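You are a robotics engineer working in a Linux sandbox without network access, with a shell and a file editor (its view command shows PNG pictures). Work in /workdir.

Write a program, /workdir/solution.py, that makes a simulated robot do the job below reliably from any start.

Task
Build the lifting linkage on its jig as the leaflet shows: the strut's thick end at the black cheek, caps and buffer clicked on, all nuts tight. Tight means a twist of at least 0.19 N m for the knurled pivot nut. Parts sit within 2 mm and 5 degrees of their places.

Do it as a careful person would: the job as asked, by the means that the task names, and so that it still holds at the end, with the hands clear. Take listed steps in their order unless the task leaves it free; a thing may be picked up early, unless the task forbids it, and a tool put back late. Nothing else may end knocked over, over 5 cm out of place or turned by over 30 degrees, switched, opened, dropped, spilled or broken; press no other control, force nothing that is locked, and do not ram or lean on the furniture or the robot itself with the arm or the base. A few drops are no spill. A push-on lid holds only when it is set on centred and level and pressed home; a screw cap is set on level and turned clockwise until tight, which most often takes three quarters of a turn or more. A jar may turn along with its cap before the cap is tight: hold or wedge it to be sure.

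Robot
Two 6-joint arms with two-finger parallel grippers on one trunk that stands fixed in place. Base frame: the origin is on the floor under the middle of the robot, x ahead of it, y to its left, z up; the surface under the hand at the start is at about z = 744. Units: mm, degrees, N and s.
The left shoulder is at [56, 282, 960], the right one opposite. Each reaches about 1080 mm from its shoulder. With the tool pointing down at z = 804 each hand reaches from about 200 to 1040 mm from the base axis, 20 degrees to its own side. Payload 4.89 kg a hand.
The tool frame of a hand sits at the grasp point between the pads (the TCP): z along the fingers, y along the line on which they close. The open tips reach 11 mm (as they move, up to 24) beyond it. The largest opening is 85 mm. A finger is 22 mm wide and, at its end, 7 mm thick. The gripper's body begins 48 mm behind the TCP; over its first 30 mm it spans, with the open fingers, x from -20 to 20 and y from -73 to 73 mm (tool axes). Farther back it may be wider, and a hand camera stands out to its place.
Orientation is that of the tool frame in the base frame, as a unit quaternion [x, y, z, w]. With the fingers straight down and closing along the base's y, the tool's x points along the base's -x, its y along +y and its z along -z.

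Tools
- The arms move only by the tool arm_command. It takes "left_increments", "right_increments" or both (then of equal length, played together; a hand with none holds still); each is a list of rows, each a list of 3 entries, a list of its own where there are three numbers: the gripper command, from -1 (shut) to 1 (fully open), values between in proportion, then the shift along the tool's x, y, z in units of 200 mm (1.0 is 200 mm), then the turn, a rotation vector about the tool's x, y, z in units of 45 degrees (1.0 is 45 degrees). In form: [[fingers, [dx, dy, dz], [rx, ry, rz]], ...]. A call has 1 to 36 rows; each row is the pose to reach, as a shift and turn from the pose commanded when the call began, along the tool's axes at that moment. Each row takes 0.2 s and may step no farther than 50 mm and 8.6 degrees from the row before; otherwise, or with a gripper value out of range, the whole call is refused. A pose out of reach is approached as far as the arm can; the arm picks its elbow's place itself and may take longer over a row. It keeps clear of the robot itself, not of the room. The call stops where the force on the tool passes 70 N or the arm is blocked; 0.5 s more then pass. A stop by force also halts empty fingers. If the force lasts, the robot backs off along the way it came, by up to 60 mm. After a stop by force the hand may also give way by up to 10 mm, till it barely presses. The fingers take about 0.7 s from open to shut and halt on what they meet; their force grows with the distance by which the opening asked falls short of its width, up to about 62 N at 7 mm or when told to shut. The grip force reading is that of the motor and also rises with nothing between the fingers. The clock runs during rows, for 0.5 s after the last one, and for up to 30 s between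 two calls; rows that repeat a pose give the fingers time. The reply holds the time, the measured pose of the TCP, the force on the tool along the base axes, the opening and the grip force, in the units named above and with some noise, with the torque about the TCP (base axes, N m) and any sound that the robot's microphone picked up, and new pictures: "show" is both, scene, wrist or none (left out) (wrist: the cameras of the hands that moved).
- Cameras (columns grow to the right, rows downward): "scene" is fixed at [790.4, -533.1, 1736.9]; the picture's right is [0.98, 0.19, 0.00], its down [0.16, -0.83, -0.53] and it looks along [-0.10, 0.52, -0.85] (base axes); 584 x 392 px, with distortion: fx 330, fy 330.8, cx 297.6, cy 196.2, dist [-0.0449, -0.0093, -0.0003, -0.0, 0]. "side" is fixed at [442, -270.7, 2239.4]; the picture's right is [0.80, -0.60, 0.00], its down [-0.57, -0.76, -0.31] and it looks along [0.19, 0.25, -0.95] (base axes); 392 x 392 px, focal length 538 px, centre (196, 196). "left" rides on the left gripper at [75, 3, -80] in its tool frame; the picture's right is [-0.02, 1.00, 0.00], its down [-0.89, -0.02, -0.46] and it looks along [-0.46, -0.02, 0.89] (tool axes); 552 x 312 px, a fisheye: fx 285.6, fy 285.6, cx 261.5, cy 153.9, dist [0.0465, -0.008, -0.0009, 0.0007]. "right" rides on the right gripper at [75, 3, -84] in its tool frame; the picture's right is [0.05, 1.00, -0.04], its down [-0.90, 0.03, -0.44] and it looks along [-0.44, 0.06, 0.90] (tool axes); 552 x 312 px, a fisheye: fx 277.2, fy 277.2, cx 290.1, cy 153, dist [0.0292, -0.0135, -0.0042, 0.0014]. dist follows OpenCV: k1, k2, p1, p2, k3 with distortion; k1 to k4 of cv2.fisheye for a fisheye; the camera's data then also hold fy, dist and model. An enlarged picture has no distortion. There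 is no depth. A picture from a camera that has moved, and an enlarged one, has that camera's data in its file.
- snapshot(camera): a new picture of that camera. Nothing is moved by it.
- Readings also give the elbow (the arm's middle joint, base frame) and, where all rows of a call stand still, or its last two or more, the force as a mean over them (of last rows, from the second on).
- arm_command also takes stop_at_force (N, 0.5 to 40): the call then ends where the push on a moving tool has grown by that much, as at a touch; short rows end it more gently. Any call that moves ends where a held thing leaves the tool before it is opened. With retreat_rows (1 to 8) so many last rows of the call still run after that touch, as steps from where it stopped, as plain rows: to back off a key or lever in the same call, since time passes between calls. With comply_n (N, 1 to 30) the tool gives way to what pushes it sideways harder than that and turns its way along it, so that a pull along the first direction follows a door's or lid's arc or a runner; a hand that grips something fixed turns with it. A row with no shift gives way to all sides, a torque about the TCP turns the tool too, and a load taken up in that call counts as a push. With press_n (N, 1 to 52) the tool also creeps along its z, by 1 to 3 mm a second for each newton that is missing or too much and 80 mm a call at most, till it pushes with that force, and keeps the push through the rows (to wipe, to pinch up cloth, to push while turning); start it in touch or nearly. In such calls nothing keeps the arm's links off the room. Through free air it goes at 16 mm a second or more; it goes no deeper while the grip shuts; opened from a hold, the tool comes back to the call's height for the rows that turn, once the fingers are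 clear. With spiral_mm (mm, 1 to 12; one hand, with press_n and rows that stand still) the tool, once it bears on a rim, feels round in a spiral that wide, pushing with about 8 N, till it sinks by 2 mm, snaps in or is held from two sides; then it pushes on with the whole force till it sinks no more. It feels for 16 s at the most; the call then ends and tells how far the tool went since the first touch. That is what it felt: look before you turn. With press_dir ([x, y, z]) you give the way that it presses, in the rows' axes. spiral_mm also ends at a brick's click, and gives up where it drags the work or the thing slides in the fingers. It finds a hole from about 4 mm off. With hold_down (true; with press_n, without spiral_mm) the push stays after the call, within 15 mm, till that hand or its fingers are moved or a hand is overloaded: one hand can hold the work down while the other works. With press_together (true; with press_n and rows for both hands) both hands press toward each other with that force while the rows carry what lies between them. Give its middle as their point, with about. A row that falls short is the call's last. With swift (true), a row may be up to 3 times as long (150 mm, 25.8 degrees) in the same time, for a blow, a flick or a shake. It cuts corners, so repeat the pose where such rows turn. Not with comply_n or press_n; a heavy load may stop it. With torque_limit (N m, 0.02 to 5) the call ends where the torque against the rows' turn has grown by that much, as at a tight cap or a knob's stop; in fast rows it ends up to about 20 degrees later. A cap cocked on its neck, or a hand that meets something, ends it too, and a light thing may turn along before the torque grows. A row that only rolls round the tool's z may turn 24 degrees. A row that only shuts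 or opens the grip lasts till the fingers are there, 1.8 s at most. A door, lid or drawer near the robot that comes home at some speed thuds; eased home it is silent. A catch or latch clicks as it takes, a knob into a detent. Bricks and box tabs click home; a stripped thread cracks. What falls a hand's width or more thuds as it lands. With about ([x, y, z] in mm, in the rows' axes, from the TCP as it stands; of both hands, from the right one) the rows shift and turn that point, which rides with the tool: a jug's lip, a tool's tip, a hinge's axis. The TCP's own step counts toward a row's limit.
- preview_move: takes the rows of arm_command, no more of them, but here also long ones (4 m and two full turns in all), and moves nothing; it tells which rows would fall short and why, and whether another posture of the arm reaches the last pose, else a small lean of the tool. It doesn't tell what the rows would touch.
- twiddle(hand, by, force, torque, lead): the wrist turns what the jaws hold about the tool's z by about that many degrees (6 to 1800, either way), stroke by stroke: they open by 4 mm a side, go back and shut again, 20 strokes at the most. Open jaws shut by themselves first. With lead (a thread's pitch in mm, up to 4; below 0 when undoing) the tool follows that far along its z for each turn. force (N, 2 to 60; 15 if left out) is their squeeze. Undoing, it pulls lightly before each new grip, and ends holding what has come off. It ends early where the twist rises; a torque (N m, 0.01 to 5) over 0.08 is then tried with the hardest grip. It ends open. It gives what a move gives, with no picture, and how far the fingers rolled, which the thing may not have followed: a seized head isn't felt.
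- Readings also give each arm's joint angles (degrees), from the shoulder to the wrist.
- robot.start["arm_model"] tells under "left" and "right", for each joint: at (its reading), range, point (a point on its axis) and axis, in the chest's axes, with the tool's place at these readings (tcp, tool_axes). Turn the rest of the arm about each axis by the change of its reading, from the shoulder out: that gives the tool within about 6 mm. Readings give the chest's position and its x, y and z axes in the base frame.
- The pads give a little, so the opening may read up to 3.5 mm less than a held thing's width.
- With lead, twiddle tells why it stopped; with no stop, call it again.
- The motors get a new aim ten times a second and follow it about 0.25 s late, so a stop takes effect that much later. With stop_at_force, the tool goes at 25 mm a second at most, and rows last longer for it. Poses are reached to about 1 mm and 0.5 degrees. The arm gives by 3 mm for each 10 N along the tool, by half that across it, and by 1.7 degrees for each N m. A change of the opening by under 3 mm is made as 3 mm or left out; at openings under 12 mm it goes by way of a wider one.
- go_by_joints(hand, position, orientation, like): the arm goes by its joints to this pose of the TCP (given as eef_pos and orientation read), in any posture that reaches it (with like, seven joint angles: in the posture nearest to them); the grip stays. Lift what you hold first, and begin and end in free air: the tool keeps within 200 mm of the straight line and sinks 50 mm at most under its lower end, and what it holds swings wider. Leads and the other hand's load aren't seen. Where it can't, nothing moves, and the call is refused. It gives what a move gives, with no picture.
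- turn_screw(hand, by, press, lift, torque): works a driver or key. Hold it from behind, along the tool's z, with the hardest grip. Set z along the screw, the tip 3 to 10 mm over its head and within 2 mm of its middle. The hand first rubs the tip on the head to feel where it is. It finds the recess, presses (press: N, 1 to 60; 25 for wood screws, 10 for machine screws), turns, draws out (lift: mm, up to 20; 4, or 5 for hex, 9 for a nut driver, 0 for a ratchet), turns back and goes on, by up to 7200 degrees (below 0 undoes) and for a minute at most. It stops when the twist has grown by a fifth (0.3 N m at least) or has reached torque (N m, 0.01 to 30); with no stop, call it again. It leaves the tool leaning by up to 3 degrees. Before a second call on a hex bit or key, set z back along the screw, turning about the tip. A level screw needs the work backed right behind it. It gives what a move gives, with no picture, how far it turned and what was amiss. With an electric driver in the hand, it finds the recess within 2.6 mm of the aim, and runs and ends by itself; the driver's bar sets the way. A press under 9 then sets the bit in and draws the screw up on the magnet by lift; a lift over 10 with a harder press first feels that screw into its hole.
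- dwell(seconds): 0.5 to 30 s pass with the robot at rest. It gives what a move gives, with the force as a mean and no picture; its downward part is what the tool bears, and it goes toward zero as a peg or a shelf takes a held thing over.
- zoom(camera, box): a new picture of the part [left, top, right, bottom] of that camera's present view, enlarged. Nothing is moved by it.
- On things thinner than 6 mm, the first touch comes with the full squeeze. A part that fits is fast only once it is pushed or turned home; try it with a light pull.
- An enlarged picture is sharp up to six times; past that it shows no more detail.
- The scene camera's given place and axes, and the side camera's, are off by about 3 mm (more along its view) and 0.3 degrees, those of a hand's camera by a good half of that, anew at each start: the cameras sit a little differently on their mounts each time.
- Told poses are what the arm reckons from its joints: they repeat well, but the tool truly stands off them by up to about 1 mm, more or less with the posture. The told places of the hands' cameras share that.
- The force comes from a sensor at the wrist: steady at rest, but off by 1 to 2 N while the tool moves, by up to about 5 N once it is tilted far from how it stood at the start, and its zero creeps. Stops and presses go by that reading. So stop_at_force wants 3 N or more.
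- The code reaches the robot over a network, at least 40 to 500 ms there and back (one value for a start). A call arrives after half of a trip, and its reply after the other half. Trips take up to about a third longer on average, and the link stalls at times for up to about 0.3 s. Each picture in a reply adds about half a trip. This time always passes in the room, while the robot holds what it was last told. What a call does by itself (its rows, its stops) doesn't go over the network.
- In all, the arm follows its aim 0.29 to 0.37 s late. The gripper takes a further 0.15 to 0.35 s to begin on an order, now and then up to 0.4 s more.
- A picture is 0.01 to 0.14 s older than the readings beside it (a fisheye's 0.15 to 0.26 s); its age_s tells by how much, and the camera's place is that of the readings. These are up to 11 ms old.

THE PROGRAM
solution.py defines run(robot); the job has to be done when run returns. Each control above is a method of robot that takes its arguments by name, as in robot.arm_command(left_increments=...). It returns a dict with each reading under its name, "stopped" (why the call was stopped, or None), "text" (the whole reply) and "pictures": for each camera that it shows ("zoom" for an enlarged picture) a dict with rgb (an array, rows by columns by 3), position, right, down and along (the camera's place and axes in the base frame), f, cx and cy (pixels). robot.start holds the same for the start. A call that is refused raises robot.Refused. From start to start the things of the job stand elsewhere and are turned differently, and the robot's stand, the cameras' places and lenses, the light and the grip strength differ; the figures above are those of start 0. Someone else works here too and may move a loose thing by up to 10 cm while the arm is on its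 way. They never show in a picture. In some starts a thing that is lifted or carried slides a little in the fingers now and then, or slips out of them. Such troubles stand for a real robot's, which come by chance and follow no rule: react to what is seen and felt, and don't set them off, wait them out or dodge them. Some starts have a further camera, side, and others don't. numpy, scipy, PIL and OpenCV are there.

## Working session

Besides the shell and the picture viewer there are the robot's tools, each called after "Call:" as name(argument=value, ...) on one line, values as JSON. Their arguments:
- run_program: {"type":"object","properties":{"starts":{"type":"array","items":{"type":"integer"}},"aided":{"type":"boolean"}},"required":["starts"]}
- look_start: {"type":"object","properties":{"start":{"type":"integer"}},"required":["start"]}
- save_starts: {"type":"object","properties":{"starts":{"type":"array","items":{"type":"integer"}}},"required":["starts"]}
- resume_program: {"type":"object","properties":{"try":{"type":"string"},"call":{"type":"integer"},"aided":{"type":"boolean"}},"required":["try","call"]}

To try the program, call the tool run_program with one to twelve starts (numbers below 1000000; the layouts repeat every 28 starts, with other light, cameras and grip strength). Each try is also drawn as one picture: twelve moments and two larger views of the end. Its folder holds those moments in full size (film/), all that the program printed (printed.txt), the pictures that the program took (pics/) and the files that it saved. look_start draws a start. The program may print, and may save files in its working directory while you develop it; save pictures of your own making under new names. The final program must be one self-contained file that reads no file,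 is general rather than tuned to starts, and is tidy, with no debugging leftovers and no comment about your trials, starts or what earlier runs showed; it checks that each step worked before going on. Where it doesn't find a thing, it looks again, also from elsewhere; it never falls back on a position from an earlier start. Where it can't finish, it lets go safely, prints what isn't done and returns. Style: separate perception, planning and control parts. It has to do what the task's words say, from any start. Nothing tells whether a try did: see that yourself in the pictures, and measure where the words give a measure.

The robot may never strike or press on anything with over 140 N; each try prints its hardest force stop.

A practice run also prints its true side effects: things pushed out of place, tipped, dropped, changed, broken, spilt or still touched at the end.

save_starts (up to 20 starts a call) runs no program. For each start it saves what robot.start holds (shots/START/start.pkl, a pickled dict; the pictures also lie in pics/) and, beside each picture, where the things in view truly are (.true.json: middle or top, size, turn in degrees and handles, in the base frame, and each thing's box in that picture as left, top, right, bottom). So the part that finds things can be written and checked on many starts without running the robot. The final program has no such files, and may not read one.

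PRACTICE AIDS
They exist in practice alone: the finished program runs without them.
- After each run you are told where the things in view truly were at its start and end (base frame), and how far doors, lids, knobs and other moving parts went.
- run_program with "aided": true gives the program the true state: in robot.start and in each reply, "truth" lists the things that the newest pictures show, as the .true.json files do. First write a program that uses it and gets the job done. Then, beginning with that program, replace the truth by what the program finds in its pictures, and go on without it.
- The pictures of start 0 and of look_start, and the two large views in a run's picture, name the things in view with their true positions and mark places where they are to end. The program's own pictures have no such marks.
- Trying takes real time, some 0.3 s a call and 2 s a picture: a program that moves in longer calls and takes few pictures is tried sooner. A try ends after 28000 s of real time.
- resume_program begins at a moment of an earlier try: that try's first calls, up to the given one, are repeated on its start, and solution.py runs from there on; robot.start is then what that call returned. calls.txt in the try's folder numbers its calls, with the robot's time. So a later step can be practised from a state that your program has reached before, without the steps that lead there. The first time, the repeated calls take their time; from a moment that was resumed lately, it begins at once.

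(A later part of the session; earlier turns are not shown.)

```bash
cd /workdir && cat dev/src/55_fitter.py; cat dev/off.py dev/dbg.py dev/drop3.py
```

```text
SNUG, TIGHT, AMPLY_TIGHT = 0.1, 0.21, 0.3                   # twists of a nut, in N m
TIGHTENING_STEPS = 16 * (1.5,) + 8 * (3,) + 8 * (9,)        # the longer ones serve pads that slip


class Fitter:
    """One hand at work: it looks at parts, takes them, carries them and puts them in place."""

    def __init__(self, hand, scene, planner, jig):
        self.hand, self.scene, self.planner = hand, scene, planner
        self.jig = jig                  # where this arm's own readings put the jig
        self.part = self.grasp = None
        self.hold = None                # the pose of the held part in the tool frame

    def can_go(self, tool):
        """Whether the open hand reaches this pose and touches nothing there."""
        points = carry(tool, finger_points(FULL_OPENING))
        return min(self.hand.reach.spare(tool), self.scene.over_ground(points).min(),
                   self.scene.solids().distance(points).min()) > 10

    def travel(self, tool):
        self.hand.go(*self.planner.route(self.hand.side, self.hand.pose, tool))

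    def bring_over(self, pose, headroom=0.0):
        """Carries the held part to this pose, or as low over it as is clear."""
        hand = self.hand
        route = self.planner.carrying_route(hand.side, hand.pose, self.holding_at(pose), self.part, self.hold)
        hand.go(*(raised(tool, headroom) for tool in route), stride=30)

    def viewpoint(self, tool):
        """A pose above this one from which both ends of a long part are in view."""
        tool = raised(tool, 135) @ shift(90)
        while not self.can_go(tool) and tool[0, 3] > 450:
            tool = moved(tool, (-10, 0, 0))
        return tool

    def look_around(self, place):
        """Wide views of the bench around this place."""
        hand, views = self.hand, []
        hand.asked_opening = FULL_OPENING
        for aside in ((-90, -70, 0), (-90, 70, 0), (20, 0, 0)):
            tool = tool_pose(np.add((max(place[0], 520), place[1], self.scene.bench + 300), aside), pitch=12)
            while not self.can_go(tool) and tool[0, 3] > 450:
                tool = moved(tool, (-10, 5 * hand.sign, 0)) @ turn(y=-1)
            self.travel(tool)
            views.append(hand.look_ahead())
        return views

    def inspect(self, part):
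        """Views of a supposed part from several sides."""
        hand, views, size = self.hand, [], part.kind.radius + 14
        hand.asked_opening = FULL_OPENING
        for yaws in ((-80, -55, -30), (0,), (80, 55, 30)):
            tools = [tool for yaw in yaws
                     for tool in hand.reach.viewpoints(hand.camera.mount, part.middle, 175 + 1.1 * size, yaw)
                     if self.can_go(tool)]
            if tools:
                self.travel(tools[0])
                views.append(hand.look(part.middle + lattice((-size, size), (-size, size), [0])))
        return views

    def locate(self, part, views, reach):
        """Corrects a part's pose from a new look at it, together with the earlier views."""
        kind, newest = part.kind, self.hand.look_over(part.points)
        axes = turn(z=heading(part.pose))[:3, :3]
        others = self.scene.solids(without=part).near(place_of(part.pose), 200)
        if kind is STRUT and not views:
            shaft = Matcher(newest, STRUT_SHAFT, part.pose, others + part.solids).search(
                level_shifts(reach), (3, 3, 0.5, 0, 0.3, 2), axes).pose
            part.pose, reach = rolled_as_seen(newest, shaft, others), 2
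        freedom = ((3, 3, 0.7, 0, 0, 0) if kind.is_round else (3, 3, 2, 10, 1, 2) if kind is STRUT
                   else (3, 3, 1.5, 0.5, 0.5, 2))
        views += newest
        screens = others + part.solids
        pose = Matcher(views, kind.edges_in(part.pose), part.pose, screens).search(
            level_shifts(reach), freedom, axes).pose
        check = Matcher(newest, kind.landmarks(pose), pose, screens).refine(pose, (1, 1, 1, 0, 0, 0))
        if check.support < kind.least_close_support:
            raise Trouble(f"the {kind.name} is not where it was seen")
        part.pose = pose

    def pick(self, leg):
        """Shuts the fingers on a part; returns False if a closer look calls for another grasp."""
        hand, part, grasp = self.hand, leg.part, leg.grasp
        part.pose = part.pose @ leg.taken_as
        hand.asked_opening = FULL_OPENING
        views = []
        if part.kind.radius > 100:
            self.travel(self.viewpoint(raised(part.pose @ grasp.tool, 35)))
            planned = part.pose
            self.locate(part, views, 6)
            if norm(turn_of(inv(planned) @ part.pose)) > 5:
                return False
        hand.asked_opening = grasp.opening
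        self.travel(hovering(part.pose @ grasp.tool))
        self.locate(part, views, 6)
        hand.go(backed_off(part.pose @ grasp.tool, 22), stride=15)
        self.locate(part, views, 2)
        if hand.feel(part.pose @ grasp.tool, 6):
            self.scene.felt += finger_solids(grasp.opening).near((0, 0, 20), grasp.opening / 2).at(hand.pose)
            raise Trouble("the fingers met something")
        hand.set_fingers(0)
        self.part, self.grasp, self.hold = part, grasp, inv(hand.pose) @ part.pose
        self.check_hold()
        return True

    def lift(self):
        hand = self.hand
        slide = self.planner.way_out(self.part, hand.pose, self.grasp)
        if slide.any():
            hand.feel(moved(hand.pose, slide + 1.5 * UP), 15)
        hand.go(raised(hand.pose, 25), stride=10)
        self.check_hold()

    def check_hold(self):
        """Makes sure that the part is between the fingers, and finds how it sits there."""
        hand, kind = self.hand, self.part.kind
        if not self.is_holding:
            raise Trouble(f"the {kind.name} is not in the fingers")
        views = hand.look_over(carry(hand.pose @ self.hold, kind.skin))
        tool = views[0].tool if views else hand.pose
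        pads, axes, spin = tool @ shift(z=15), tool[:3, :3], 0 if kind.is_round else 1
        on_pads = inv(pads) @ tool @ self.hold
        screens = self.scene.solids(without=self.part).near(place_of(tool), 90) + kind.solids.at(tool @ self.hold)
        matcher = Matcher(views, edges_at(on_pads, kind.edges_in(self.part.pose)), pads, screens)
        fit = matcher.refine(pads, (0.5, 1, 0, 0.5, 1, spin), axes=axes)
        if fit.seen < 35:
            return
        if kind is not BAR:         # whose ends are out of view
            slid = matcher.search(lattice(np.r_[-8:9], [0], np.r_[-4:kind.sag + 1:2]), (3, 0.7, 3, 0.5, 5, spin),
                                  axes=axes, turns=lattice([0], np.r_[-18:19:2], [0]))
            fit = slid if slid.support > fit.support + 0.15 else fit
        if fit.support < 0.35:
            raise Trouble(f"the {kind.name} has turned in the fingers")
        self.hold = inv(tool) @ fit.pose @ on_pads

    @property
    def is_holding(self):
        return self.part is not None and -4.5 < self.hand.opening - self.grasp.width < 2

    def holding_at(self, pose):
        """The tool pose that puts the held part at this pose."""
        return pose @ inv(self.hold)

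    def gap(self, goal):
        """How far the held part is above this pose."""
        return (self.hand.pose @ self.hold)[2, 3] - goal[2, 3]

    def look_at_seat(self, seat):
        span = np.linspace(-1, 1, 9) * (seat.kind.radius + 40)
        return self.hand.look_over(carry(self.jig @ seat.pose, lattice(span, span, [0])))

    def _screens(self):
        """All that may hide a piece of the jig, where this arm finds it."""
        solids = self.scene.solids(without=self.part).near(place_of(self.jig), 220)
        solids = solids.at(self.jig @ inv(self.scene.jig))
        return solids if self.part is None else solids + self.part.kind.solids.at(self.hand.pose @ self.hold)

    def locate_jig(self, views, without=None):
        matcher = Matcher(views, self.scene.assembly_edges(without), self.jig, self._screens())
        fit = matcher.search(level_shifts(3), (1.5, 1.5, 0, 0, 0, 0.15))
        if fit.support < 0.3:
            raise Trouble("the jig does not look as it should")
        self.jig = fit.pose

    def insert(self, leg, seat):
        """Brings the held part on to its pins or into its pocket."""
        hand, on_jig = self.hand, inv(self.scene.jig) @ leg.goal
        self.lift()
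        self.bring_over(raised(self.jig @ on_jig, seat.entry + 14))
        for attempt in range(3):
            self.check_hold()
            self.locate_jig(self.look_at_seat(seat))
            if self.lower(self.jig @ on_jig, seat, feel_round=attempt > 0):
                return
            hand.go(raised(hand.pose, 30), stride=10)
        raise Trouble(f"the {seat.kind.name} does not go in")

    def lower(self, goal, seat, feel_round):
        """Lowers the held part toward this pose in its seat; tells whether it got past the rim."""
        hand, rim = self.hand, seat.entry - 2.5
        unturned = THREAD_LENGTH if seat.kind is NUT else 0.0

        def may_jump():
            """Whether it is caught so high that a firm push would end in a hard landing."""
            return seat.force == FIRM and self.gap(goal) > (rim if seat.clicks else seat.entry)

        hand.settle(self.holding_at(raised(goal, seat.entry + 3)))
        hand.heard_snap = False
        hand.feel(raised(hand.pose, unturned - self.gap(goal) - 1.5), 8)
        if not self.is_holding:
            raise Trouble(f"the {seat.kind.name} has slipped out")
        if may_jump() or feel_round and self.gap(goal) > rim:
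            hand.press(12, spiral_mm=4)
        if not may_jump() and (seat.force == FIRM or self.gap(goal) > unturned + 1):
            hand.push_home(seat.force, hand.pose[2, 3] - self.gap(goal) + unturned, till_snap=seat.clicks)
        return self.gap(goal) < rim

    def put_on(self, leg, seat):
        """Puts the held part in its seat and lets go; tells whether it was felt or heard to go home."""
        part = self.part
        self.insert(leg, seat)
        is_down = self.gap(self.jig @ seat.pose) < 2
        part.pose, part.seat = self.scene.jig @ seat.pose, seat
        self.let_go()
        part.has_clicked = self.hand.heard_snap
        return part.has_clicked if seat.clicks else is_down

    def screw_on(self, leg, seat):
        """Screws the held nut tight and lets go. If the fingers lose it, it stays on its pin to be taken anew."""
        nut, twist = self.part, 0.0
        if not nut.is_over(leg.goal):
            self.insert(leg, seat)
        with suppress(Trouble):
            twist = self.screw(self.jig @ seat.pose)
        nut.pose = raised(self.scene.jig @ seat.pose, np.clip(self.gap(self.jig @ seat.pose), 0, THREAD_LENGTH))
        nut.seat = seat if twist > SNUG else None
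        if twist > SNUG:
            print(f"The {seat} {'is' if twist >= TIGHT else 'may not be'} tight: it took {twist:.2f} N m.")
        self.let_go()
        return twist > SNUG

    def screw(self, goal):
        """Runs the held nut down with a light grip and tightens it with a hard one; returns the twist."""
        hand, grasp, gap = self.hand, self.grasp, self.gap(goal)
        nut = hand.pose @ self.hold
        home = shift(*place_of(nut)[:2], goal[2, 3]) @ turn(z=heading(nut))
        first, last = self.planner.stroke(hand.side, self.part, home, grasp)
        pace = 22.0 if grasp.tool[2, 2] < -0.999 else 12.0

        def tool_at(angle):
            return self.holding_at(raised(home, max(gap - 0.5, 0)) @ turn(z=angle))

        def sweep(opening, start, end):
            nonlocal gap
            angles = np.linspace(start, end, int(np.ceil(abs(end - start) / pace)) + 1)
            hand.asked_opening = opening
            hand.play([tool_at(angle) for angle in angles], origin=tool_at(start), swift=True)
            gap -= THREAD_PITCH * max(start - end, 0) / 360
            return hand.twist_about(place_of(home))

        angle = twist = 0.0
        while twist < TIGHT and gap > -5 and first - last > 25:
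            sweep(grasp.width - 2, angle, last)
            if hand.squeeze < 5:
                break
            idle, angle = sweep(grasp.opening, last, first), first
            if norm(place_of(hand.pose) - place_of(tool_at(first))) > 1:
                hand.go(tool_at(first))
            for step in TIGHTENING_STEPS if gap < 0 else ():
                twist, angle = max(twist, sweep(0, angle, angle - step) - idle), angle - step
                if twist > AMPLY_TIGHT or angle < (first - 11 if twist < SNUG else last + 12):
                    break
        return twist

    def looks_seated(self, part):
        hand, kind, seat = self.hand, part.kind, part.seat
        if kind.radius > 100:
            self.travel(self.viewpoint(hand.pose))
        goal = self.jig @ seat.pose
        views = hand.look_over(carry(goal, kind.skin))
        with suppress(Trouble):
            self.locate_jig(views if kind.radius > 100 else self.look_at_seat(seat), without=part)
        goal = self.jig @ seat.pose
        tilt = 0.3 if kind.is_round else 3
        fit = Matcher(views, kind.edges, goal, self._screens()).search(
            lattice([0], [0], np.arange(-1, seat.entry + 3)), (0.1, 0.1, 5, tilt, tilt, 0))
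        return fit.support > 0.5 and abs(carry(fit.pose, kind.footing) - carry(goal, kind.footing)).max() < 1.4

    def push(self, part, tool, opening):
        """Bears down on a part with the fingertips; returns how far above this tool pose they come to rest."""
        hand, seat, tool = self.hand, part.seat, self.jig @ inv(self.scene.jig) @ tool
        hand.asked_opening, hand.heard_snap = opening, part.has_clicked
        self.travel(raised(tool, seat.entry + 12))
        hand.feel(raised(tool, -1), 6)
        hand.push_home(seat.force, tool[2, 3], till_snap=seat.clicks)
        gap, part.has_clicked = hand.pose[2, 3] - tool[2, 3], hand.heard_snap
        hand.go(raised(hand.pose, 45), stride=15)
        return gap

    def drag(self, tool, slide):
        """Draws along whatever the fingertips meet at about this pose."""
        hand = self.hand
        hand.asked_opening = 0
        self.travel(raised(tool, 20))
        if hand.feel(raised(tool, -20), 5):
            hand.press(8)
            hand.feel(moved(hand.pose, slide - 2 * UP), 20)
        hand.go(raised(hand.pose, 45), stride=15)

    def set_down(self, goal, headroom=0.0):
        self.bring_over(raised(goal, 20), headroom)
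        self.check_hold()
        self.hand.feel(self.holding_at(raised(goal, -1.5)), 5)
        self.part.pose = goal
        self.let_go()

    def give_up(self):
        """Lowers what is still held on to whatever lies below, and lets go of it."""
        hand, part = self.hand, self.part
        if self.is_holding:
            hand.feel(raised(hand.pose, -150), 6)
        if part.seat is None:
            part.pose = hand.pose @ self.hold
        self.let_go()

    def let_go(self):
        self.hand.set_fingers(self.grasp.opening)
        self.part = None
        self.hand.go(backed_off(self.hand.pose, 35), stride=15)
from load import *
import sol, gzip
cv2.setNumThreads(1)
sol.log=print
class U(pickle.Unpickler):
    def persistent_load(s,i): return None if i[0]=='robot' else getattr(sol,i[1]) if i[0]=='cls' else [k for k in KINDS if k.name==i[1]][0]
def unp(run,name):
    r=U(gzip.open('/workdir/runs/%s/%s.pkl'%(run,name))).load(); sc=r[0] if isinstance(r,tuple) else r.scene
    if not hasattr(sc,'leeway') or sc.leeway.min()==0:
        top=np.zeros(sc.room.shape,np.uint8); cv2.fillConvexPoly(top,cv2.convexHull(np.int32(np.argwhere(sc.room>0)[::50,::-1])),1); sc.leeway=inland((top>0)&(sc.relief<50))-inland(top==0)-inland(sc.relief>50)
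    return r
import re,os
class Views:
    """views by call number, rebuilt from log + pics + state00"""
    def __init__(s,run):
        s.d='/workdir/runs/'+run; s.job=unp(run,'state00'); arm={}
        for l in open(s.d+'/log.txt'):
            m=re.match(r'  #(\d+) \w+ (\w) .* o ([-\d.]+) ',l)
            if m: arm[int(m[1])]=('left' if m[2]=='l' else 'right',float(m[3]))
        s.info={}; k=0; last=None
        for n in range(1,max(arm)+4):
            if n in arm: last=arm[n]
            else: k+=1; s.info[n]=(k,last)
    def __getitem__(s,n):
        k,(side,o)=s.info[n]; f=sorted(glob.glob(s.d+'/pics/*_zoom.json'),key=lambda f:int(f.split('/')[-1].split('_')[0]))[k-3][:-5]
        pic=json.load(open(f+'.json')); pic['rgb']=cv2.imread(f+'.png')[...,::-1].copy()
        v=View(pic,s.job.hands[side].camera,o); v.n=n; return v
    def of(s,F):
        for l in open(s.d+'/log.txt'):
            if l.startswith('   F%d identify'%F): return [s[n] for n in eval(l[l.index('['):])]
def show(ims,cols=3,scale=1,name='a'): mont([i[...,::-1].copy() for i in ims],'/workdir/view/%s.png'%name,cols,scale)

def survey_of(W,n):
    sc,kind,ns,corner,size,_=unp(W.d.split('/')[-1],'scene%03d'%n); return sc,kind,Survey([W[k] for k in ns],corner,size)
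import pickle, time, sys, traceback
np.set_printoptions(suppress=True, precision=2, linewidth=200)
cv2.setNumThreads(1)
LOG=open('log.txt','a'); PICS=[]; NCALL=[0]; SPENT={}
def log(*a): print(*a,file=LOG,flush=True)
class Spy:
    def __init__(s,r): s._r=r; s.start=r.start; s.Refused=r.Refused
    def __getattr__(s,n):
        f=getattr(s._r,n)
        def g(**k):
            t0=time.time(); r=f(**k); NCALL[0]+=1; dt=time.time()-t0; SPENT[n]=SPENT.get(n,0)+dt
            if n in ('zoom','snapshot'): return r
            h=k.get('hand') or ('left' if 'left_increments' in k else 'right')
            extra=[l for l in r['text'].split('\n') if not l.startswith(('left','right','chest','time'))]
            log('  #%d'%NCALL[0],n[:3],h[0],'rows',len(k.get(h+'_increments',[])),{a:(np.round(np.array(b,float),2).tolist()) for a,b in k.items() if 'incr' not in a and a!='hand'} or '','t',r.get('time'),'r%.0f'%dt,'p',r.get(h+'_eef_pos'),'F',r.get(h+'_contact_force'),'M',r.get(h+'_wrist_torque'),'o',r.get(h+'_opening'),r.get(h+'_gripper_force'),' | '.join(extra)[:330])
            return r
        return g
_vi=View.__init__
def _init(s,picture,camera,opening):
    _vi(s,picture,camera,opening); s.n=NCALL[0]
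    PICS.append(dict(n=s.n,picture={k:v for k,v in picture.items() if k!='rgb'},told=camera.told_mount,mount=camera.mount,opening=opening,cam=id(camera)))
View.__init__=_init
def savepics(): pickle.dump(PICS,open('pics.pkl','wb')); pickle.dump(FITS,open('fits.pkl','wb'))
FITS=[]; DEPTH=[0]
def _wrapfit(name):
    f=getattr(Matcher,name)
    def g(s,*a,**k):
        DEPTH[0]+=1; r=f(s,*a,**k); DEPTH[0]-=1
        fr=sys._getframe(1)
        while fr.f_code.co_name.startswith('<'): fr=fr.f_back
        who=fr.f_code.co_name
        if DEPTH[0]==0 and who not in ('fit','find_jig','calibrate','fitted'):
            A=k.get('axes',np.eye(3))
            FITS.append(dict(who=who,views=[v.n for v,_,_ in s.shown],edges=[np.float32(e) for _,e,_ in s.shown],guess=s.guess,pose=r.pose))
            log('   F%d'%(len(FITS)-1),who,'sup %.2f n %d'%(r.support,r.seen),(place_of(r.pose)-place_of(s.guess))@A,turn_of(r.pose@inv(s.guess))@A)
        return r
    setattr(Matcher,name,g)
_wrapfit('refine'); _wrapfit('search')
_ti=Trouble.__init__
def _tinit(s,*a,**k): _ti(s,*a,**k); log('TROUBLE',type(s).__name__,a[:1])
Trouble.__init__=_tinit
class _P(pickle.Pickler):
    def persistent_id(s,o):
        if isinstance(o,Spy): return ('robot',)
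        if isinstance(o,Kind): return ('kind',o.name)
        if isinstance(o,type) and globals().get(o.__name__) is o and o.__module__==Job.__module__: return ('cls',o.__name__)
class _U(pickle.Unpickler):
    def persistent_load(s,i): return s.robot if i[0]=='robot' else globals()[i[1]] if i[0]=='cls' else [k for k in KINDS if k.name==i[1]][0]
_jb=Job.build; _ALL=leaflet()
def _build(s,seat):
    log('SEAT',[str(x) for x in _ALL].index(str(seat)),seat,'call',NCALL[0],'cpu %.0f'%time.process_time(),{k:round(v) for k,v in SPENT.items()},'t=',max(h.reply['time'] for h in s.hands.values()))
    try:
        with open('state%02d.pkl'%([str(x) for x in _ALL].index(str(seat))),'wb') as f:
            import gzip
            with gzip.GzipFile(fileobj=f,mode='wb',compresslevel=1) as z: _P(z).dump(s)
    except Exception as e: log('nosave',e)
    savepics(); return _jb(s,seat)
Job.build=_build
_fp=Fitter.pick
def _pick(s,leg):
    part=leg.part
    a=part.pose@leg.taken_as@leg.grasp.tool
    log(' LEG',leg.side,part.kind.name,'last' if leg.is_last else 'stop','cost %.1f w %.0f'%(leg.cost,leg.grasp.width),place_of(part.pose).round(),lean_and_yaw(a).round(),'->',place_of(leg.goal).round(1),lean_and_yaw(leg.goal@leg.grasp.tool).round())
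    return _fp(s,leg)
Fitter.pick=_pick
_fg=Fitter.gap
def _gap(s,g): r=_fg(s,g); log('   gap %.2f'%r); return r
Fitter.gap=_gap
_idf=identify
def identify(views,kind,guess,screens):
    r=_idf(views,kind,guess,screens); m=Matcher(views,kind.edges,r.pose,screens+kind.solids.at(r.pose))
    FITS.append(dict(who='identify',views=[v.n for v,_,_ in m.shown],all=[v.n for v in views],edges=[np.float32(e) for _,e,_ in m.shown],guess=guess,pose=r.pose,kind=kind.name,screens=screens.prisms))
    log('   F%d identify'%(len(FITS)-1),[v.n for v in views]); return r
_sus=Scene.suspects
def _suspects(s,survey,kind):
    import gzip
    with gzip.open('scene%03d.pkl'%NCALL[0],'wb',compresslevel=1) as z: _P(z).dump((s,kind,[v.n for v in survey.views],survey.corner,survey.size,[v.camera.white for v in survey.views]))
    r=_sus(s,survey,kind); log('   SUSPECTS',NCALL[0],[place_of(p).round().tolist() for p in r[:4]]); return r
Scene.suspects=_suspects
def restore(robot,path,call):
    import gzip
    u=_U(gzip.open(path)); u.robot=robot; job=u.load()
    for h in job.hands.values(): h.reply=robot.start
    NCALL[0]=call
    return job
go=run
def run(robot):
    t=time.time()
    try: go(Spy(robot))
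    except Exception: log(traceback.format_exc())
    finally: savepics(); log('END real %.0f cpu %.0f mem %d'%(time.time()-t,time.process_time(),__import__('resource').getrusage(0).ru_maxrss/1024))
import random, os
_rng=random.Random(os.getcwd()); DROP=[None]; DROPPED={}
_bo=Fitter.bring_over
def _bring(s,pose,headroom=0.):
    k=s.part.kind.name
    most={'gas':3,'lin':2,'out':2}.get(k[:3],0); k+=str(len(s.scene.loose(s.part.kind)))
    if not headroom and DROPPED.get(k,0)<most:
        DROPPED[k]=DROPPED.get(k,0)+1; DROP[0]=_rng.uniform(.25,1.0)
    return _bo(s,pose,headroom)
Fitter.bring_over=_bring
_pl=Hand.play
def _play(s,poses,origin=None,**o):
    if DROP[0] is None: return _pl(s,poses,origin,**o)
    k=min(len(poses),max(3,int(DROP[0]*len(poses)))); DROP[0]=None
    steps=[inv(s.pose)@p for p in poses[:k]]
    rows=[[-1. if i<k-2 else min(1.,2*(s.opening+6)/FULL_OPENING-1),(place_of(t)/200).tolist(),(turn_of(t)/45).tolist()] for i,t in enumerate(steps)]
    s.reply=s.robot.arm_command(**{s.side+'_increments':rows}); log('INJECT drop at',place_of(s.pose))
    s.asked_opening=s.opening
    return 'dropped on purpose'
Hand.play=_play
_ov=Job.overview; NOV=[0]
def _overview(s,*a):
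    NOV[0]+=1
    if NOV[0]>2: raise RuntimeError('no more overviews')
    return _ov(s,*a)
Job.overview=_overview
_adv=Job.advance
def _advance(s,seat):
    import gzip
    with gzip.open('adv%03d.pkl'%NCALL[0],'wb',compresslevel=1) as z: _P(z).dump(s)
    if seat.kind is NUT: raise RuntimeError('enough')
    return _adv(s,seat)
Job.advance=_advance
_print=print
def print(*a,**k):
    if 'file' in k: _print(*a,**k)
    elif 'purpose' not in a[0]: _print(a[0].split('Not done')[0])
```

Call:
run_program(starts=[55,76,79,80,81,82])

```text
start 55: the program ran to its end; ended at 1087 s after 618 calls; force stops 0; side effects: none; picture: runs/054_start55/film.png
truly, at the start (base frame, mm): pinned column cheek middle [782.0, 38.0, 773.0], turned -116.0 degrees; outer column cheek middle [825.0, 174.0, 762.0], turned -158.0 degrees; flanged bush middle [555.0, -194.0, 758.0], turned 44.0 degrees; flanged bush middle [493.0, -262.0, 758.0], turned -101.0 degrees; pinned head cheek middle [624.0, -462.0, 773.0], turned -71.0 degrees; outer head cheek middle [717.0, -590.0, 762.0], turned -138.0 degrees; flanged bush middle [454.0, -441.0, 758.0], turned 117.0 degrees; flanged bush middle [539.0, -326.0, 758.0], turned -118.0 degrees; gas strut middle [413.0, -327.0, 765.0], turned -110.0 degrees; linkage bar middle [520.0, 72.0, 756.0], turned -104.0 degrees; linkage bar middle [595.0, 100.0, 756.0], turned -105.0 degrees; eye cap middle [449.0, -559.0, 750.0], turned 96.0 degrees; knurled pivot nut middle [493.0, -345.0, 751.0], turned 65.0 degrees; knurled pivot nut middle [733.0, 214.0, 751.0], turned -18.0 degrees; eye cap middle [580.0, -533.0, 750.0], turned -148.0 degrees; knurled pivot nut middle [559.0, 306.0, 751.0], turned -7.0 degrees
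truly, at the end (base frame, mm): pinned column cheek middle [712.0, -55.0, 783.0], turned -103.0 degrees; outer column cheek middle [712.0, -55.0, 793.0], turned -103.0 degrees; flanged bush middle [753.0, -64.0, 776.0], turned 46.0 degrees; flanged bush middle [671.0, -45.0, 776.0], turned -129.0 degrees; pinned head cheek middle [649.0, -328.0, 783.0], turned -103.0 degrees; outer head cheek middle [649.0, -328.0, 793.0], turned -103.0 degrees; flanged bush middle [609.0, -319.0, 776.0], turned 119.0 degrees; flanged bush middle [690.0, -338.0, 776.0], turned -130.0 degrees; gas strut middle [680.0, -191.0, 774.0], turned -98.0 degrees; linkage bar middle [722.0, -201.0, 777.0], turned -103.0 degrees; linkage bar middle [640.0, -182.0, 777.0], turned -103.0 degrees; eye cap middle [663.0, -313.0, 783.0], turned 68.0 degrees; knurled pivot nut middle [671.0, -46.0, 803.0], turned 58.0 degrees; knurled pivot nut middle [753.0, -65.0, 803.0], turned -23.0 degrees; eye cap middle [698.0, -71.0, 783.0], turned 124.0 degrees; knurled pivot nut middle [608.0, -319.0, 803.0], turned -13.0 degrees
Setback with the linkage bar on the front bushes: the linkage bar is not where it was seen.
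The knurled pivot nut on the rear column pin is tight: it took 0.34 N m.
The knurled pivot nut on the front column pin is tight: it took 0.33 N m.
The knurled pivot nut on the rear head pin is tight: it took 0.35 N m.
The knurled pivot nut on the front head pin is tight: it took 0.30 N m.
The linkage is built.

start 76: the program ran to its end; ended at 1186 s after 616 calls; force stops 0; side effects: none; picture: runs/054_start76/film.png
truly, at the start (base frame, mm): pinned column cheek middle [766.0, -184.0, 759.0], turned -93.0 degrees; outer column cheek middle [787.0, -309.0, 747.0], turned 103.0 degrees; flanged bush middle [630.0, 32.0, 743.0], turned 165.0 degrees; flanged bush middle [619.0, -43.0, 743.0], turned -166.0 degrees; pinned head cheek middle [697.0, 328.0, 759.0], turned 75.0 degrees; outer head cheek middle [701.0, 450.0, 747.0], turned 95.0 degrees; flanged bush middle [647.0, -349.0, 743.0], turned 9.0 degrees; flanged bush middle [559.0, -201.0, 743.0], turned 27.0 degrees; gas strut middle [491.0, -104.0, 750.0], turned -93.0 degrees; linkage bar middle [519.0, 258.0, 741.0], turned -100.0 degrees; linkage bar middle [588.0, 233.0, 741.0], turned -93.0 degrees; eye cap middle [663.0, -159.0, 735.0], turned -178.0 degrees; knurled pivot nut middle [591.0, 534.0, 736.0], turned 44.0 degrees; knurled pivot nut middle [578.0, 448.0, 736.0], turned -49.0 degrees; eye cap middle [568.0, -136.0, 735.0], turned 87.0 degrees; knurled pivot nut middle [567.0, -404.0, 736.0], turned 33.0 degrees
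truly, at the end (base frame, mm): pinned column cheek middle [729.0, 200.0, 769.0], turned -90.0 degrees; outer column cheek middle [729.0, 200.0, 778.0], turned 89.0 degrees; flanged bush middle [687.0, 201.0, 761.0], turned 149.0 degrees; flanged bush middle [771.0, 200.0, 761.0], turned -166.0 degrees; pinned head cheek middle [728.0, -80.0, 769.0], turned -90.0 degrees; outer head cheek middle [728.0, -79.0, 778.0], turned 90.0 degrees; flanged bush middle [686.0, -79.0, 761.0], turned 24.0 degrees; flanged bush middle [770.0, -80.0, 761.0], turned 12.0 degrees; gas strut middle [729.0, 61.0, 759.0], turned -86.0 degrees; linkage bar middle [687.0, 61.0, 763.0], turned -90.0 degrees; linkage bar middle [771.0, 60.0, 762.0], turned -90.0 degrees; eye cap middle [738.0, -62.0, 769.0], turned 76.0 degrees; knurled pivot nut middle [687.0, 201.0, 788.0], turned 36.0 degrees; knurled pivot nut middle [771.0, 200.0, 788.0], turned -56.0 degrees; eye cap middle [719.0, 183.0, 769.0], turned -3.0 degrees; knurled pivot nut middle [686.0, -79.0, 788.0], turned 28.0 degrees
Setback with the outer head cheek on its pins: the left arm was stopped (stopped in row 24 (left hand): the held thing left the tool).
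The knurled pivot nut on the rear column pin is tight: it took 0.35 N m.
The knurled pivot nut on the front column pin is tight: it took 0.33 N m.
The knurled pivot nut on the rear head pin is tight: it took 0.40 N m.
The knurled pivot nut on the front head pin is tight: it took 0.31 N m.
The linkage is built.

start 79: the program ran to its end; ended at 1363 s after 674 calls; force stops 0; side effects: none; picture: runs/054_start79/film.png
truly, at the start (base frame, mm): pinned column cheek middle [911.0, -128.0, 766.0], turned -74.0 degrees; outer column cheek middle [991.0, -225.0, 752.0], turned -64.0 degrees; flanged bush middle [811.0, -186.0, 750.0], turned -141.0 degrees; flanged bush middle [866.0, -250.0, 750.0], turned 5.0 degrees; pinned head cheek middle [754.0, 377.0, 766.0], turned 97.0 degrees; outer head cheek middle [813.0, 490.0, 752.0], turned 124.0 degrees; flanged bush middle [721.0, -273.0, 750.0], turned 109.0 degrees; flanged bush middle [802.0, -286.0, 750.0], turned -104.0 degrees; gas strut middle [669.0, -108.0, 757.0], turned -88.0 degrees; linkage bar middle [575.0, 279.0, 748.0], turned -78.0 degrees; linkage bar middle [650.0, 274.0, 748.0], turned -78.0 degrees; eye cap middle [853.0, -205.0, 742.0], turned -54.0 degrees; knurled pivot nut middle [721.0, -8.0, 743.0], turned 15.0 degrees; knurled pivot nut middle [764.0, 618.0, 743.0], turned 11.0 degrees; eye cap middle [692.0, -300.0, 742.0], turned -114.0 degrees; knurled pivot nut middle [562.0, 530.0, 743.0], turned 132.0 degrees
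truly, at the end (base frame, mm): pinned column cheek middle [819.0, 274.0, 776.0], turned -78.0 degrees; outer column cheek middle [819.0, 275.0, 785.0], turned -78.0 degrees; flanged bush middle [860.0, 283.0, 768.0], turned -114.0 degrees; flanged bush middle [919.0, 9.0, 768.0], turned 38.0 degrees; pinned head cheek middle [878.0, 0.0, 776.0], turned -78.0 degrees; outer head cheek middle [878.0, 0.0, 785.0], turned 102.0 degrees; flanged bush middle [778.0, 265.0, 768.0], turned 151.0 degrees; flanged bush middle [837.0, -8.0, 768.0], turned -92.0 degrees; gas strut middle [848.0, 137.0, 766.0], turned -73.0 degrees; linkage bar middle [808.0, 128.0, 769.0], turned -78.0 degrees; linkage bar middle [890.0, 146.0, 769.0], turned -78.0 degrees; eye cap middle [884.0, 20.0, 775.0], turned 3.0 degrees; knurled pivot nut middle [860.0, 283.0, 795.0], turned 5.0 degrees; knurled pivot nut middle [837.0, -9.0, 795.0], turned -2.0 degrees; eye cap middle [813.0, 255.0, 775.0], turned -102.0 degrees; knurled pivot nut middle [778.0, 266.0, 795.0], turned 120.0 degrees
The knurled pivot nut on the rear column pin is tight: it took 0.35 N m.
The knurled pivot nut on the front column pin is tight: it took 0.51 N m.
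The knurled pivot nut on the rear head pin is tight: it took 0.38 N m.
The knurled pivot nut on the front head pin is tight: it took 0.56 N m.
The linkage is built.

start 80: the program ran to its end; ended at 1316 s after 708 calls; force stops 0; side effects: none; picture: runs/054_start80/film.png
truly, at the start (base frame, mm): pinned column cheek middle [792.0, -212.0, 769.0], turned -91.0 degrees; outer column cheek middle [786.0, 449.0, 758.0], turned 117.0 degrees; flanged bush middle [599.0, 34.0, 754.0], turned 39.0 degrees; flanged bush middle [541.0, -314.0, 754.0], turned 22.0 degrees; pinned head cheek middle [793.0, 270.0, 769.0], turned -82.0 degrees; outer head cheek middle [921.0, -298.0, 758.0], turned 74.0 degrees; flanged bush middle [721.0, -373.0, 754.0], turned 57.0 degrees; flanged bush middle [659.0, -93.0, 754.0], turned -141.0 degrees; gas strut middle [573.0, -176.0, 761.0], turned -83.0 degrees; linkage bar middle [523.0, 227.0, 752.0], turned -69.0 degrees; linkage bar middle [631.0, 215.0, 752.0], turned -88.0 degrees; eye cap middle [685.0, -206.0, 746.0], turned 98.0 degrees; knurled pivot nut middle [578.0, 506.0, 747.0], turned 119.0 degrees; knurled pivot nut middle [475.0, 470.0, 747.0], turned 79.0 degrees; eye cap middle [798.0, -402.0, 746.0], turned -61.0 degrees; knurled pivot nut middle [667.0, -453.0, 747.0], turned 57.0 degrees
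truly, at the end (base frame, mm): pinned column cheek middle [743.0, 169.0, 779.0], turned -84.0 degrees; outer column cheek middle [743.0, 169.0, 789.0], turned 96.0 degrees; flanged bush middle [785.0, 173.0, 772.0], turned 15.0 degrees; flanged bush middle [731.0, -114.0, 772.0], turned 29.0 degrees; pinned head cheek middle [772.0, -109.0, 779.0], turned -84.0 degrees; outer head cheek middle [772.0, -109.0, 789.0], turned 95.0 degrees; flanged bush middle [814.0, -105.0, 772.0], turned 48.0 degrees; flanged bush middle [702.0, 165.0, 772.0], turned -151.0 degrees; gas strut middle [758.0, 30.0, 770.0], turned -79.0 degrees; linkage bar middle [800.0, 34.0, 773.0], turned -84.0 degrees; linkage bar middle [716.0, 26.0, 773.0], turned -84.0 degrees; eye cap middle [735.0, 150.0, 779.0], turned -1.0 degrees; knurled pivot nut middle [785.0, 173.0, 799.0], turned 119.0 degrees; knurled pivot nut middle [701.0, 165.0, 799.0], turned 71.0 degrees; eye cap middle [780.0, -91.0, 779.0], turned -85.0 degrees; knurled pivot nut middle [731.0, -114.0, 799.0], turned 49.0 degrees
Setback with the linkage bar on the front bushes: the fingers met something.
The knurled pivot nut on the rear column pin is tight: it took 0.35 N m.
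The knurled pivot nut on the front column pin is tight: it took 0.69 N m.
The knurled pivot nut on the rear head pin is tight: it took 0.74 N m.
The knurled pivot nut on the front head pin is tight: it took 0.71 N m.
The linkage is built.

start 81: the program ran to its end; ended at 1636 s after 710 calls; force stops 0; side effects: none; picture: runs/054_start81/film.png
truly, at the start (base frame, mm): pinned column cheek middle [742.0, -54.0, 774.0], turned 112.0 degrees; outer column cheek middle [652.0, 590.0, 763.0], turned 60.0 degrees; flanged bush middle [501.0, -262.0, 759.0], turned -58.0 degrees; flanged bush middle [729.0, -128.0, 759.0], turned 66.0 degrees; pinned head cheek middle [681.0, 477.0, 774.0], turned 121.0 degrees; outer head cheek middle [852.0, -168.0, 763.0], turned -107.0 degrees; flanged bush middle [568.0, 31.0, 759.0], turned 4.0 degrees; flanged bush middle [531.0, 69.0, 759.0], turned -96.0 degrees; gas strut middle [481.0, -37.0, 766.0], turned -79.0 degrees; linkage bar middle [424.0, 376.0, 757.0], turned -81.0 degrees; linkage bar middle [512.0, 325.0, 757.0], turned -86.0 degrees; eye cap middle [738.0, -298.0, 751.0], turned -23.0 degrees; knurled pivot nut middle [481.0, 575.0, 752.0], turned -124.0 degrees; knurled pivot nut middle [544.0, -8.0, 752.0], turned 4.0 degrees; eye cap middle [608.0, 678.0, 751.0], turned 31.0 degrees; knurled pivot nut middle [594.0, -43.0, 752.0], turned 19.0 degrees
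truly, at the end (base frame, mm): pinned column cheek middle [659.0, 324.0, 784.0], turned -81.0 degrees; outer column cheek middle [659.0, 324.0, 794.0], turned 99.0 degrees; flanged bush middle [663.0, 41.0, 777.0], turned -63.0 degrees; flanged bush middle [746.0, 54.0, 777.0], turned 60.0 degrees; pinned head cheek middle [705.0, 47.0, 784.0], turned -81.0 degrees; outer head cheek middle [704.0, 47.0, 794.0], turned -81.0 degrees; flanged bush middle [617.0, 317.0, 777.0], turned -32.0 degrees; flanged bush middle [700.0, 330.0, 777.0], turned -72.0 degrees; gas strut middle [682.0, 185.0, 775.0], turned -76.0 degrees; linkage bar middle [641.0, 179.0, 778.0], turned -81.0 degrees; linkage bar middle [724.0, 192.0, 778.0], turned -81.0 degrees; eye cap middle [712.0, 67.0, 784.0], turned -44.0 degrees; knurled pivot nut middle [701.0, 330.0, 804.0], turned -120.0 degrees; knurled pivot nut middle [618.0, 317.0, 804.0], turned 6.0 degrees; eye cap middle [652.0, 304.0, 784.0], turned 12.0 degrees; knurled pivot nut middle [746.0, 54.0, 804.0], turned 7.0 degrees
Setback with the flanged bush on the rear column pin: the left arm was stopped (stopped in row 8 (left hand): the held thing left the tool).
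Setback with the outer column cheek on its pins: the left arm was stopped (stopped in row 13 (left hand): the held thing left the tool).
The knurled pivot nut on the rear column pin is tight: it took 0.32 N m.
Setback with the knurled pivot nut on the front column pin: the left arm was stopped (stopped in row 17 (left hand): the held thing left the tool).
The knurled pivot nut on the front column pin is tight: it took 0.32 N m.
The knurled pivot nut on the rear head pin is tight: it took 0.34 N m.
The knurled pivot nut on the front head pin is tight: it took 0.31 N m.
The linkage is built.

start 82: the program ran to its end; ended at 1397 s after 664 calls; force stops 0; side effects: none; picture: runs/054_start82/film.png
truly, at the start (base frame, mm): pinned column cheek middle [748.0, 348.0, 769.0], turned 123.0 degrees; outer column cheek middle [688.0, 467.0, 757.0], turned -68.0 degrees; flanged bush middle [521.0, 197.0, 754.0], turned 93.0 degrees; flanged bush middle [634.0, -325.0, 754.0], turned 171.0 degrees; pinned head cheek middle [753.0, -220.0, 769.0], turned 96.0 degrees; outer head cheek middle [863.0, -329.0, 757.0], turned 124.0 degrees; flanged bush middle [625.0, -48.0, 754.0], turned -22.0 degrees; flanged bush middle [634.0, -134.0, 754.0], turned -75.0 degrees; gas strut middle [520.0, -110.0, 750.0], turned -89.0 degrees; linkage bar middle [468.0, 227.0, 752.0], turned -83.0 degrees; linkage bar middle [589.0, 246.0, 752.0], turned 78.0 degrees; eye cap middle [536.0, 256.0, 746.0], turned -76.0 degrees; knurled pivot nut middle [656.0, -189.0, 747.0], turned 122.0 degrees; knurled pivot nut middle [623.0, 495.0, 747.0], turned -156.0 degrees; eye cap middle [622.0, -260.0, 746.0], turned -79.0 degrees; knurled pivot nut middle [642.0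, -413.0, 747.0], turned -108.0 degrees
truly, at the end (base frame, mm): pinned column cheek middle [718.0, 198.0, 779.0], turned -84.0 degrees; outer column cheek middle [718.0, 198.0, 788.0], turned -84.0 degrees; flanged bush middle [760.0, 202.0, 772.0], turned 100.0 degrees; flanged bush middle [708.0, -85.0, 772.0], turned 177.0 degrees; pinned head cheek middle [749.0, -81.0, 779.0], turned -84.0 degrees; outer head cheek middle [749.0, -81.0, 788.0], turned 96.0 degrees; flanged bush middle [676.0, 193.0, 772.0], turned -30.0 degrees; flanged bush middle [791.0, -76.0, 772.0], turned -83.0 degrees; gas strut middle [734.0, 59.0, 770.0], turned -79.0 degrees; linkage bar middle [692.0, 54.0, 773.0], turned -84.0 degrees; linkage bar middle [776.0, 63.0, 773.0], turned -84.0 degrees; eye cap middle [710.0, 179.0, 779.0], turned -144.0 degrees; knurled pivot nut middle [677.0, 193.0, 798.0], turned 93.0 degrees; knurled pivot nut middle [760.0, 202.0, 798.0], turned -155.0 degrees; eye cap middle [757.0, -62.0, 779.0], turned -86.0 degrees; knurled pivot nut middle [707.0, -85.0, 798.0], turned -108.0 degrees
Setback with the flanged bush on the front head pin: the flanged bush is not where it was seen.
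Setback with the outer column cheek on its pins: the left arm was stopped (stopped in row 5 (left hand): the held thing left the tool).
Setback with the outer column cheek on its pins: the left arm was stopped (stopped in row 18 (left hand): the held thing left the tool).
The knurled pivot nut on the rear column pin is tight: it took 0.31 N m.
The knurled pivot nut on the front column pin is tight: it took 0.34 N m.
The knurled pivot nut on the rear head pin is tight: it took 0.34 N m.
The knurled pivot nut on the front head pin is tight: it took 0.35 N m.
The linkage is built.
```

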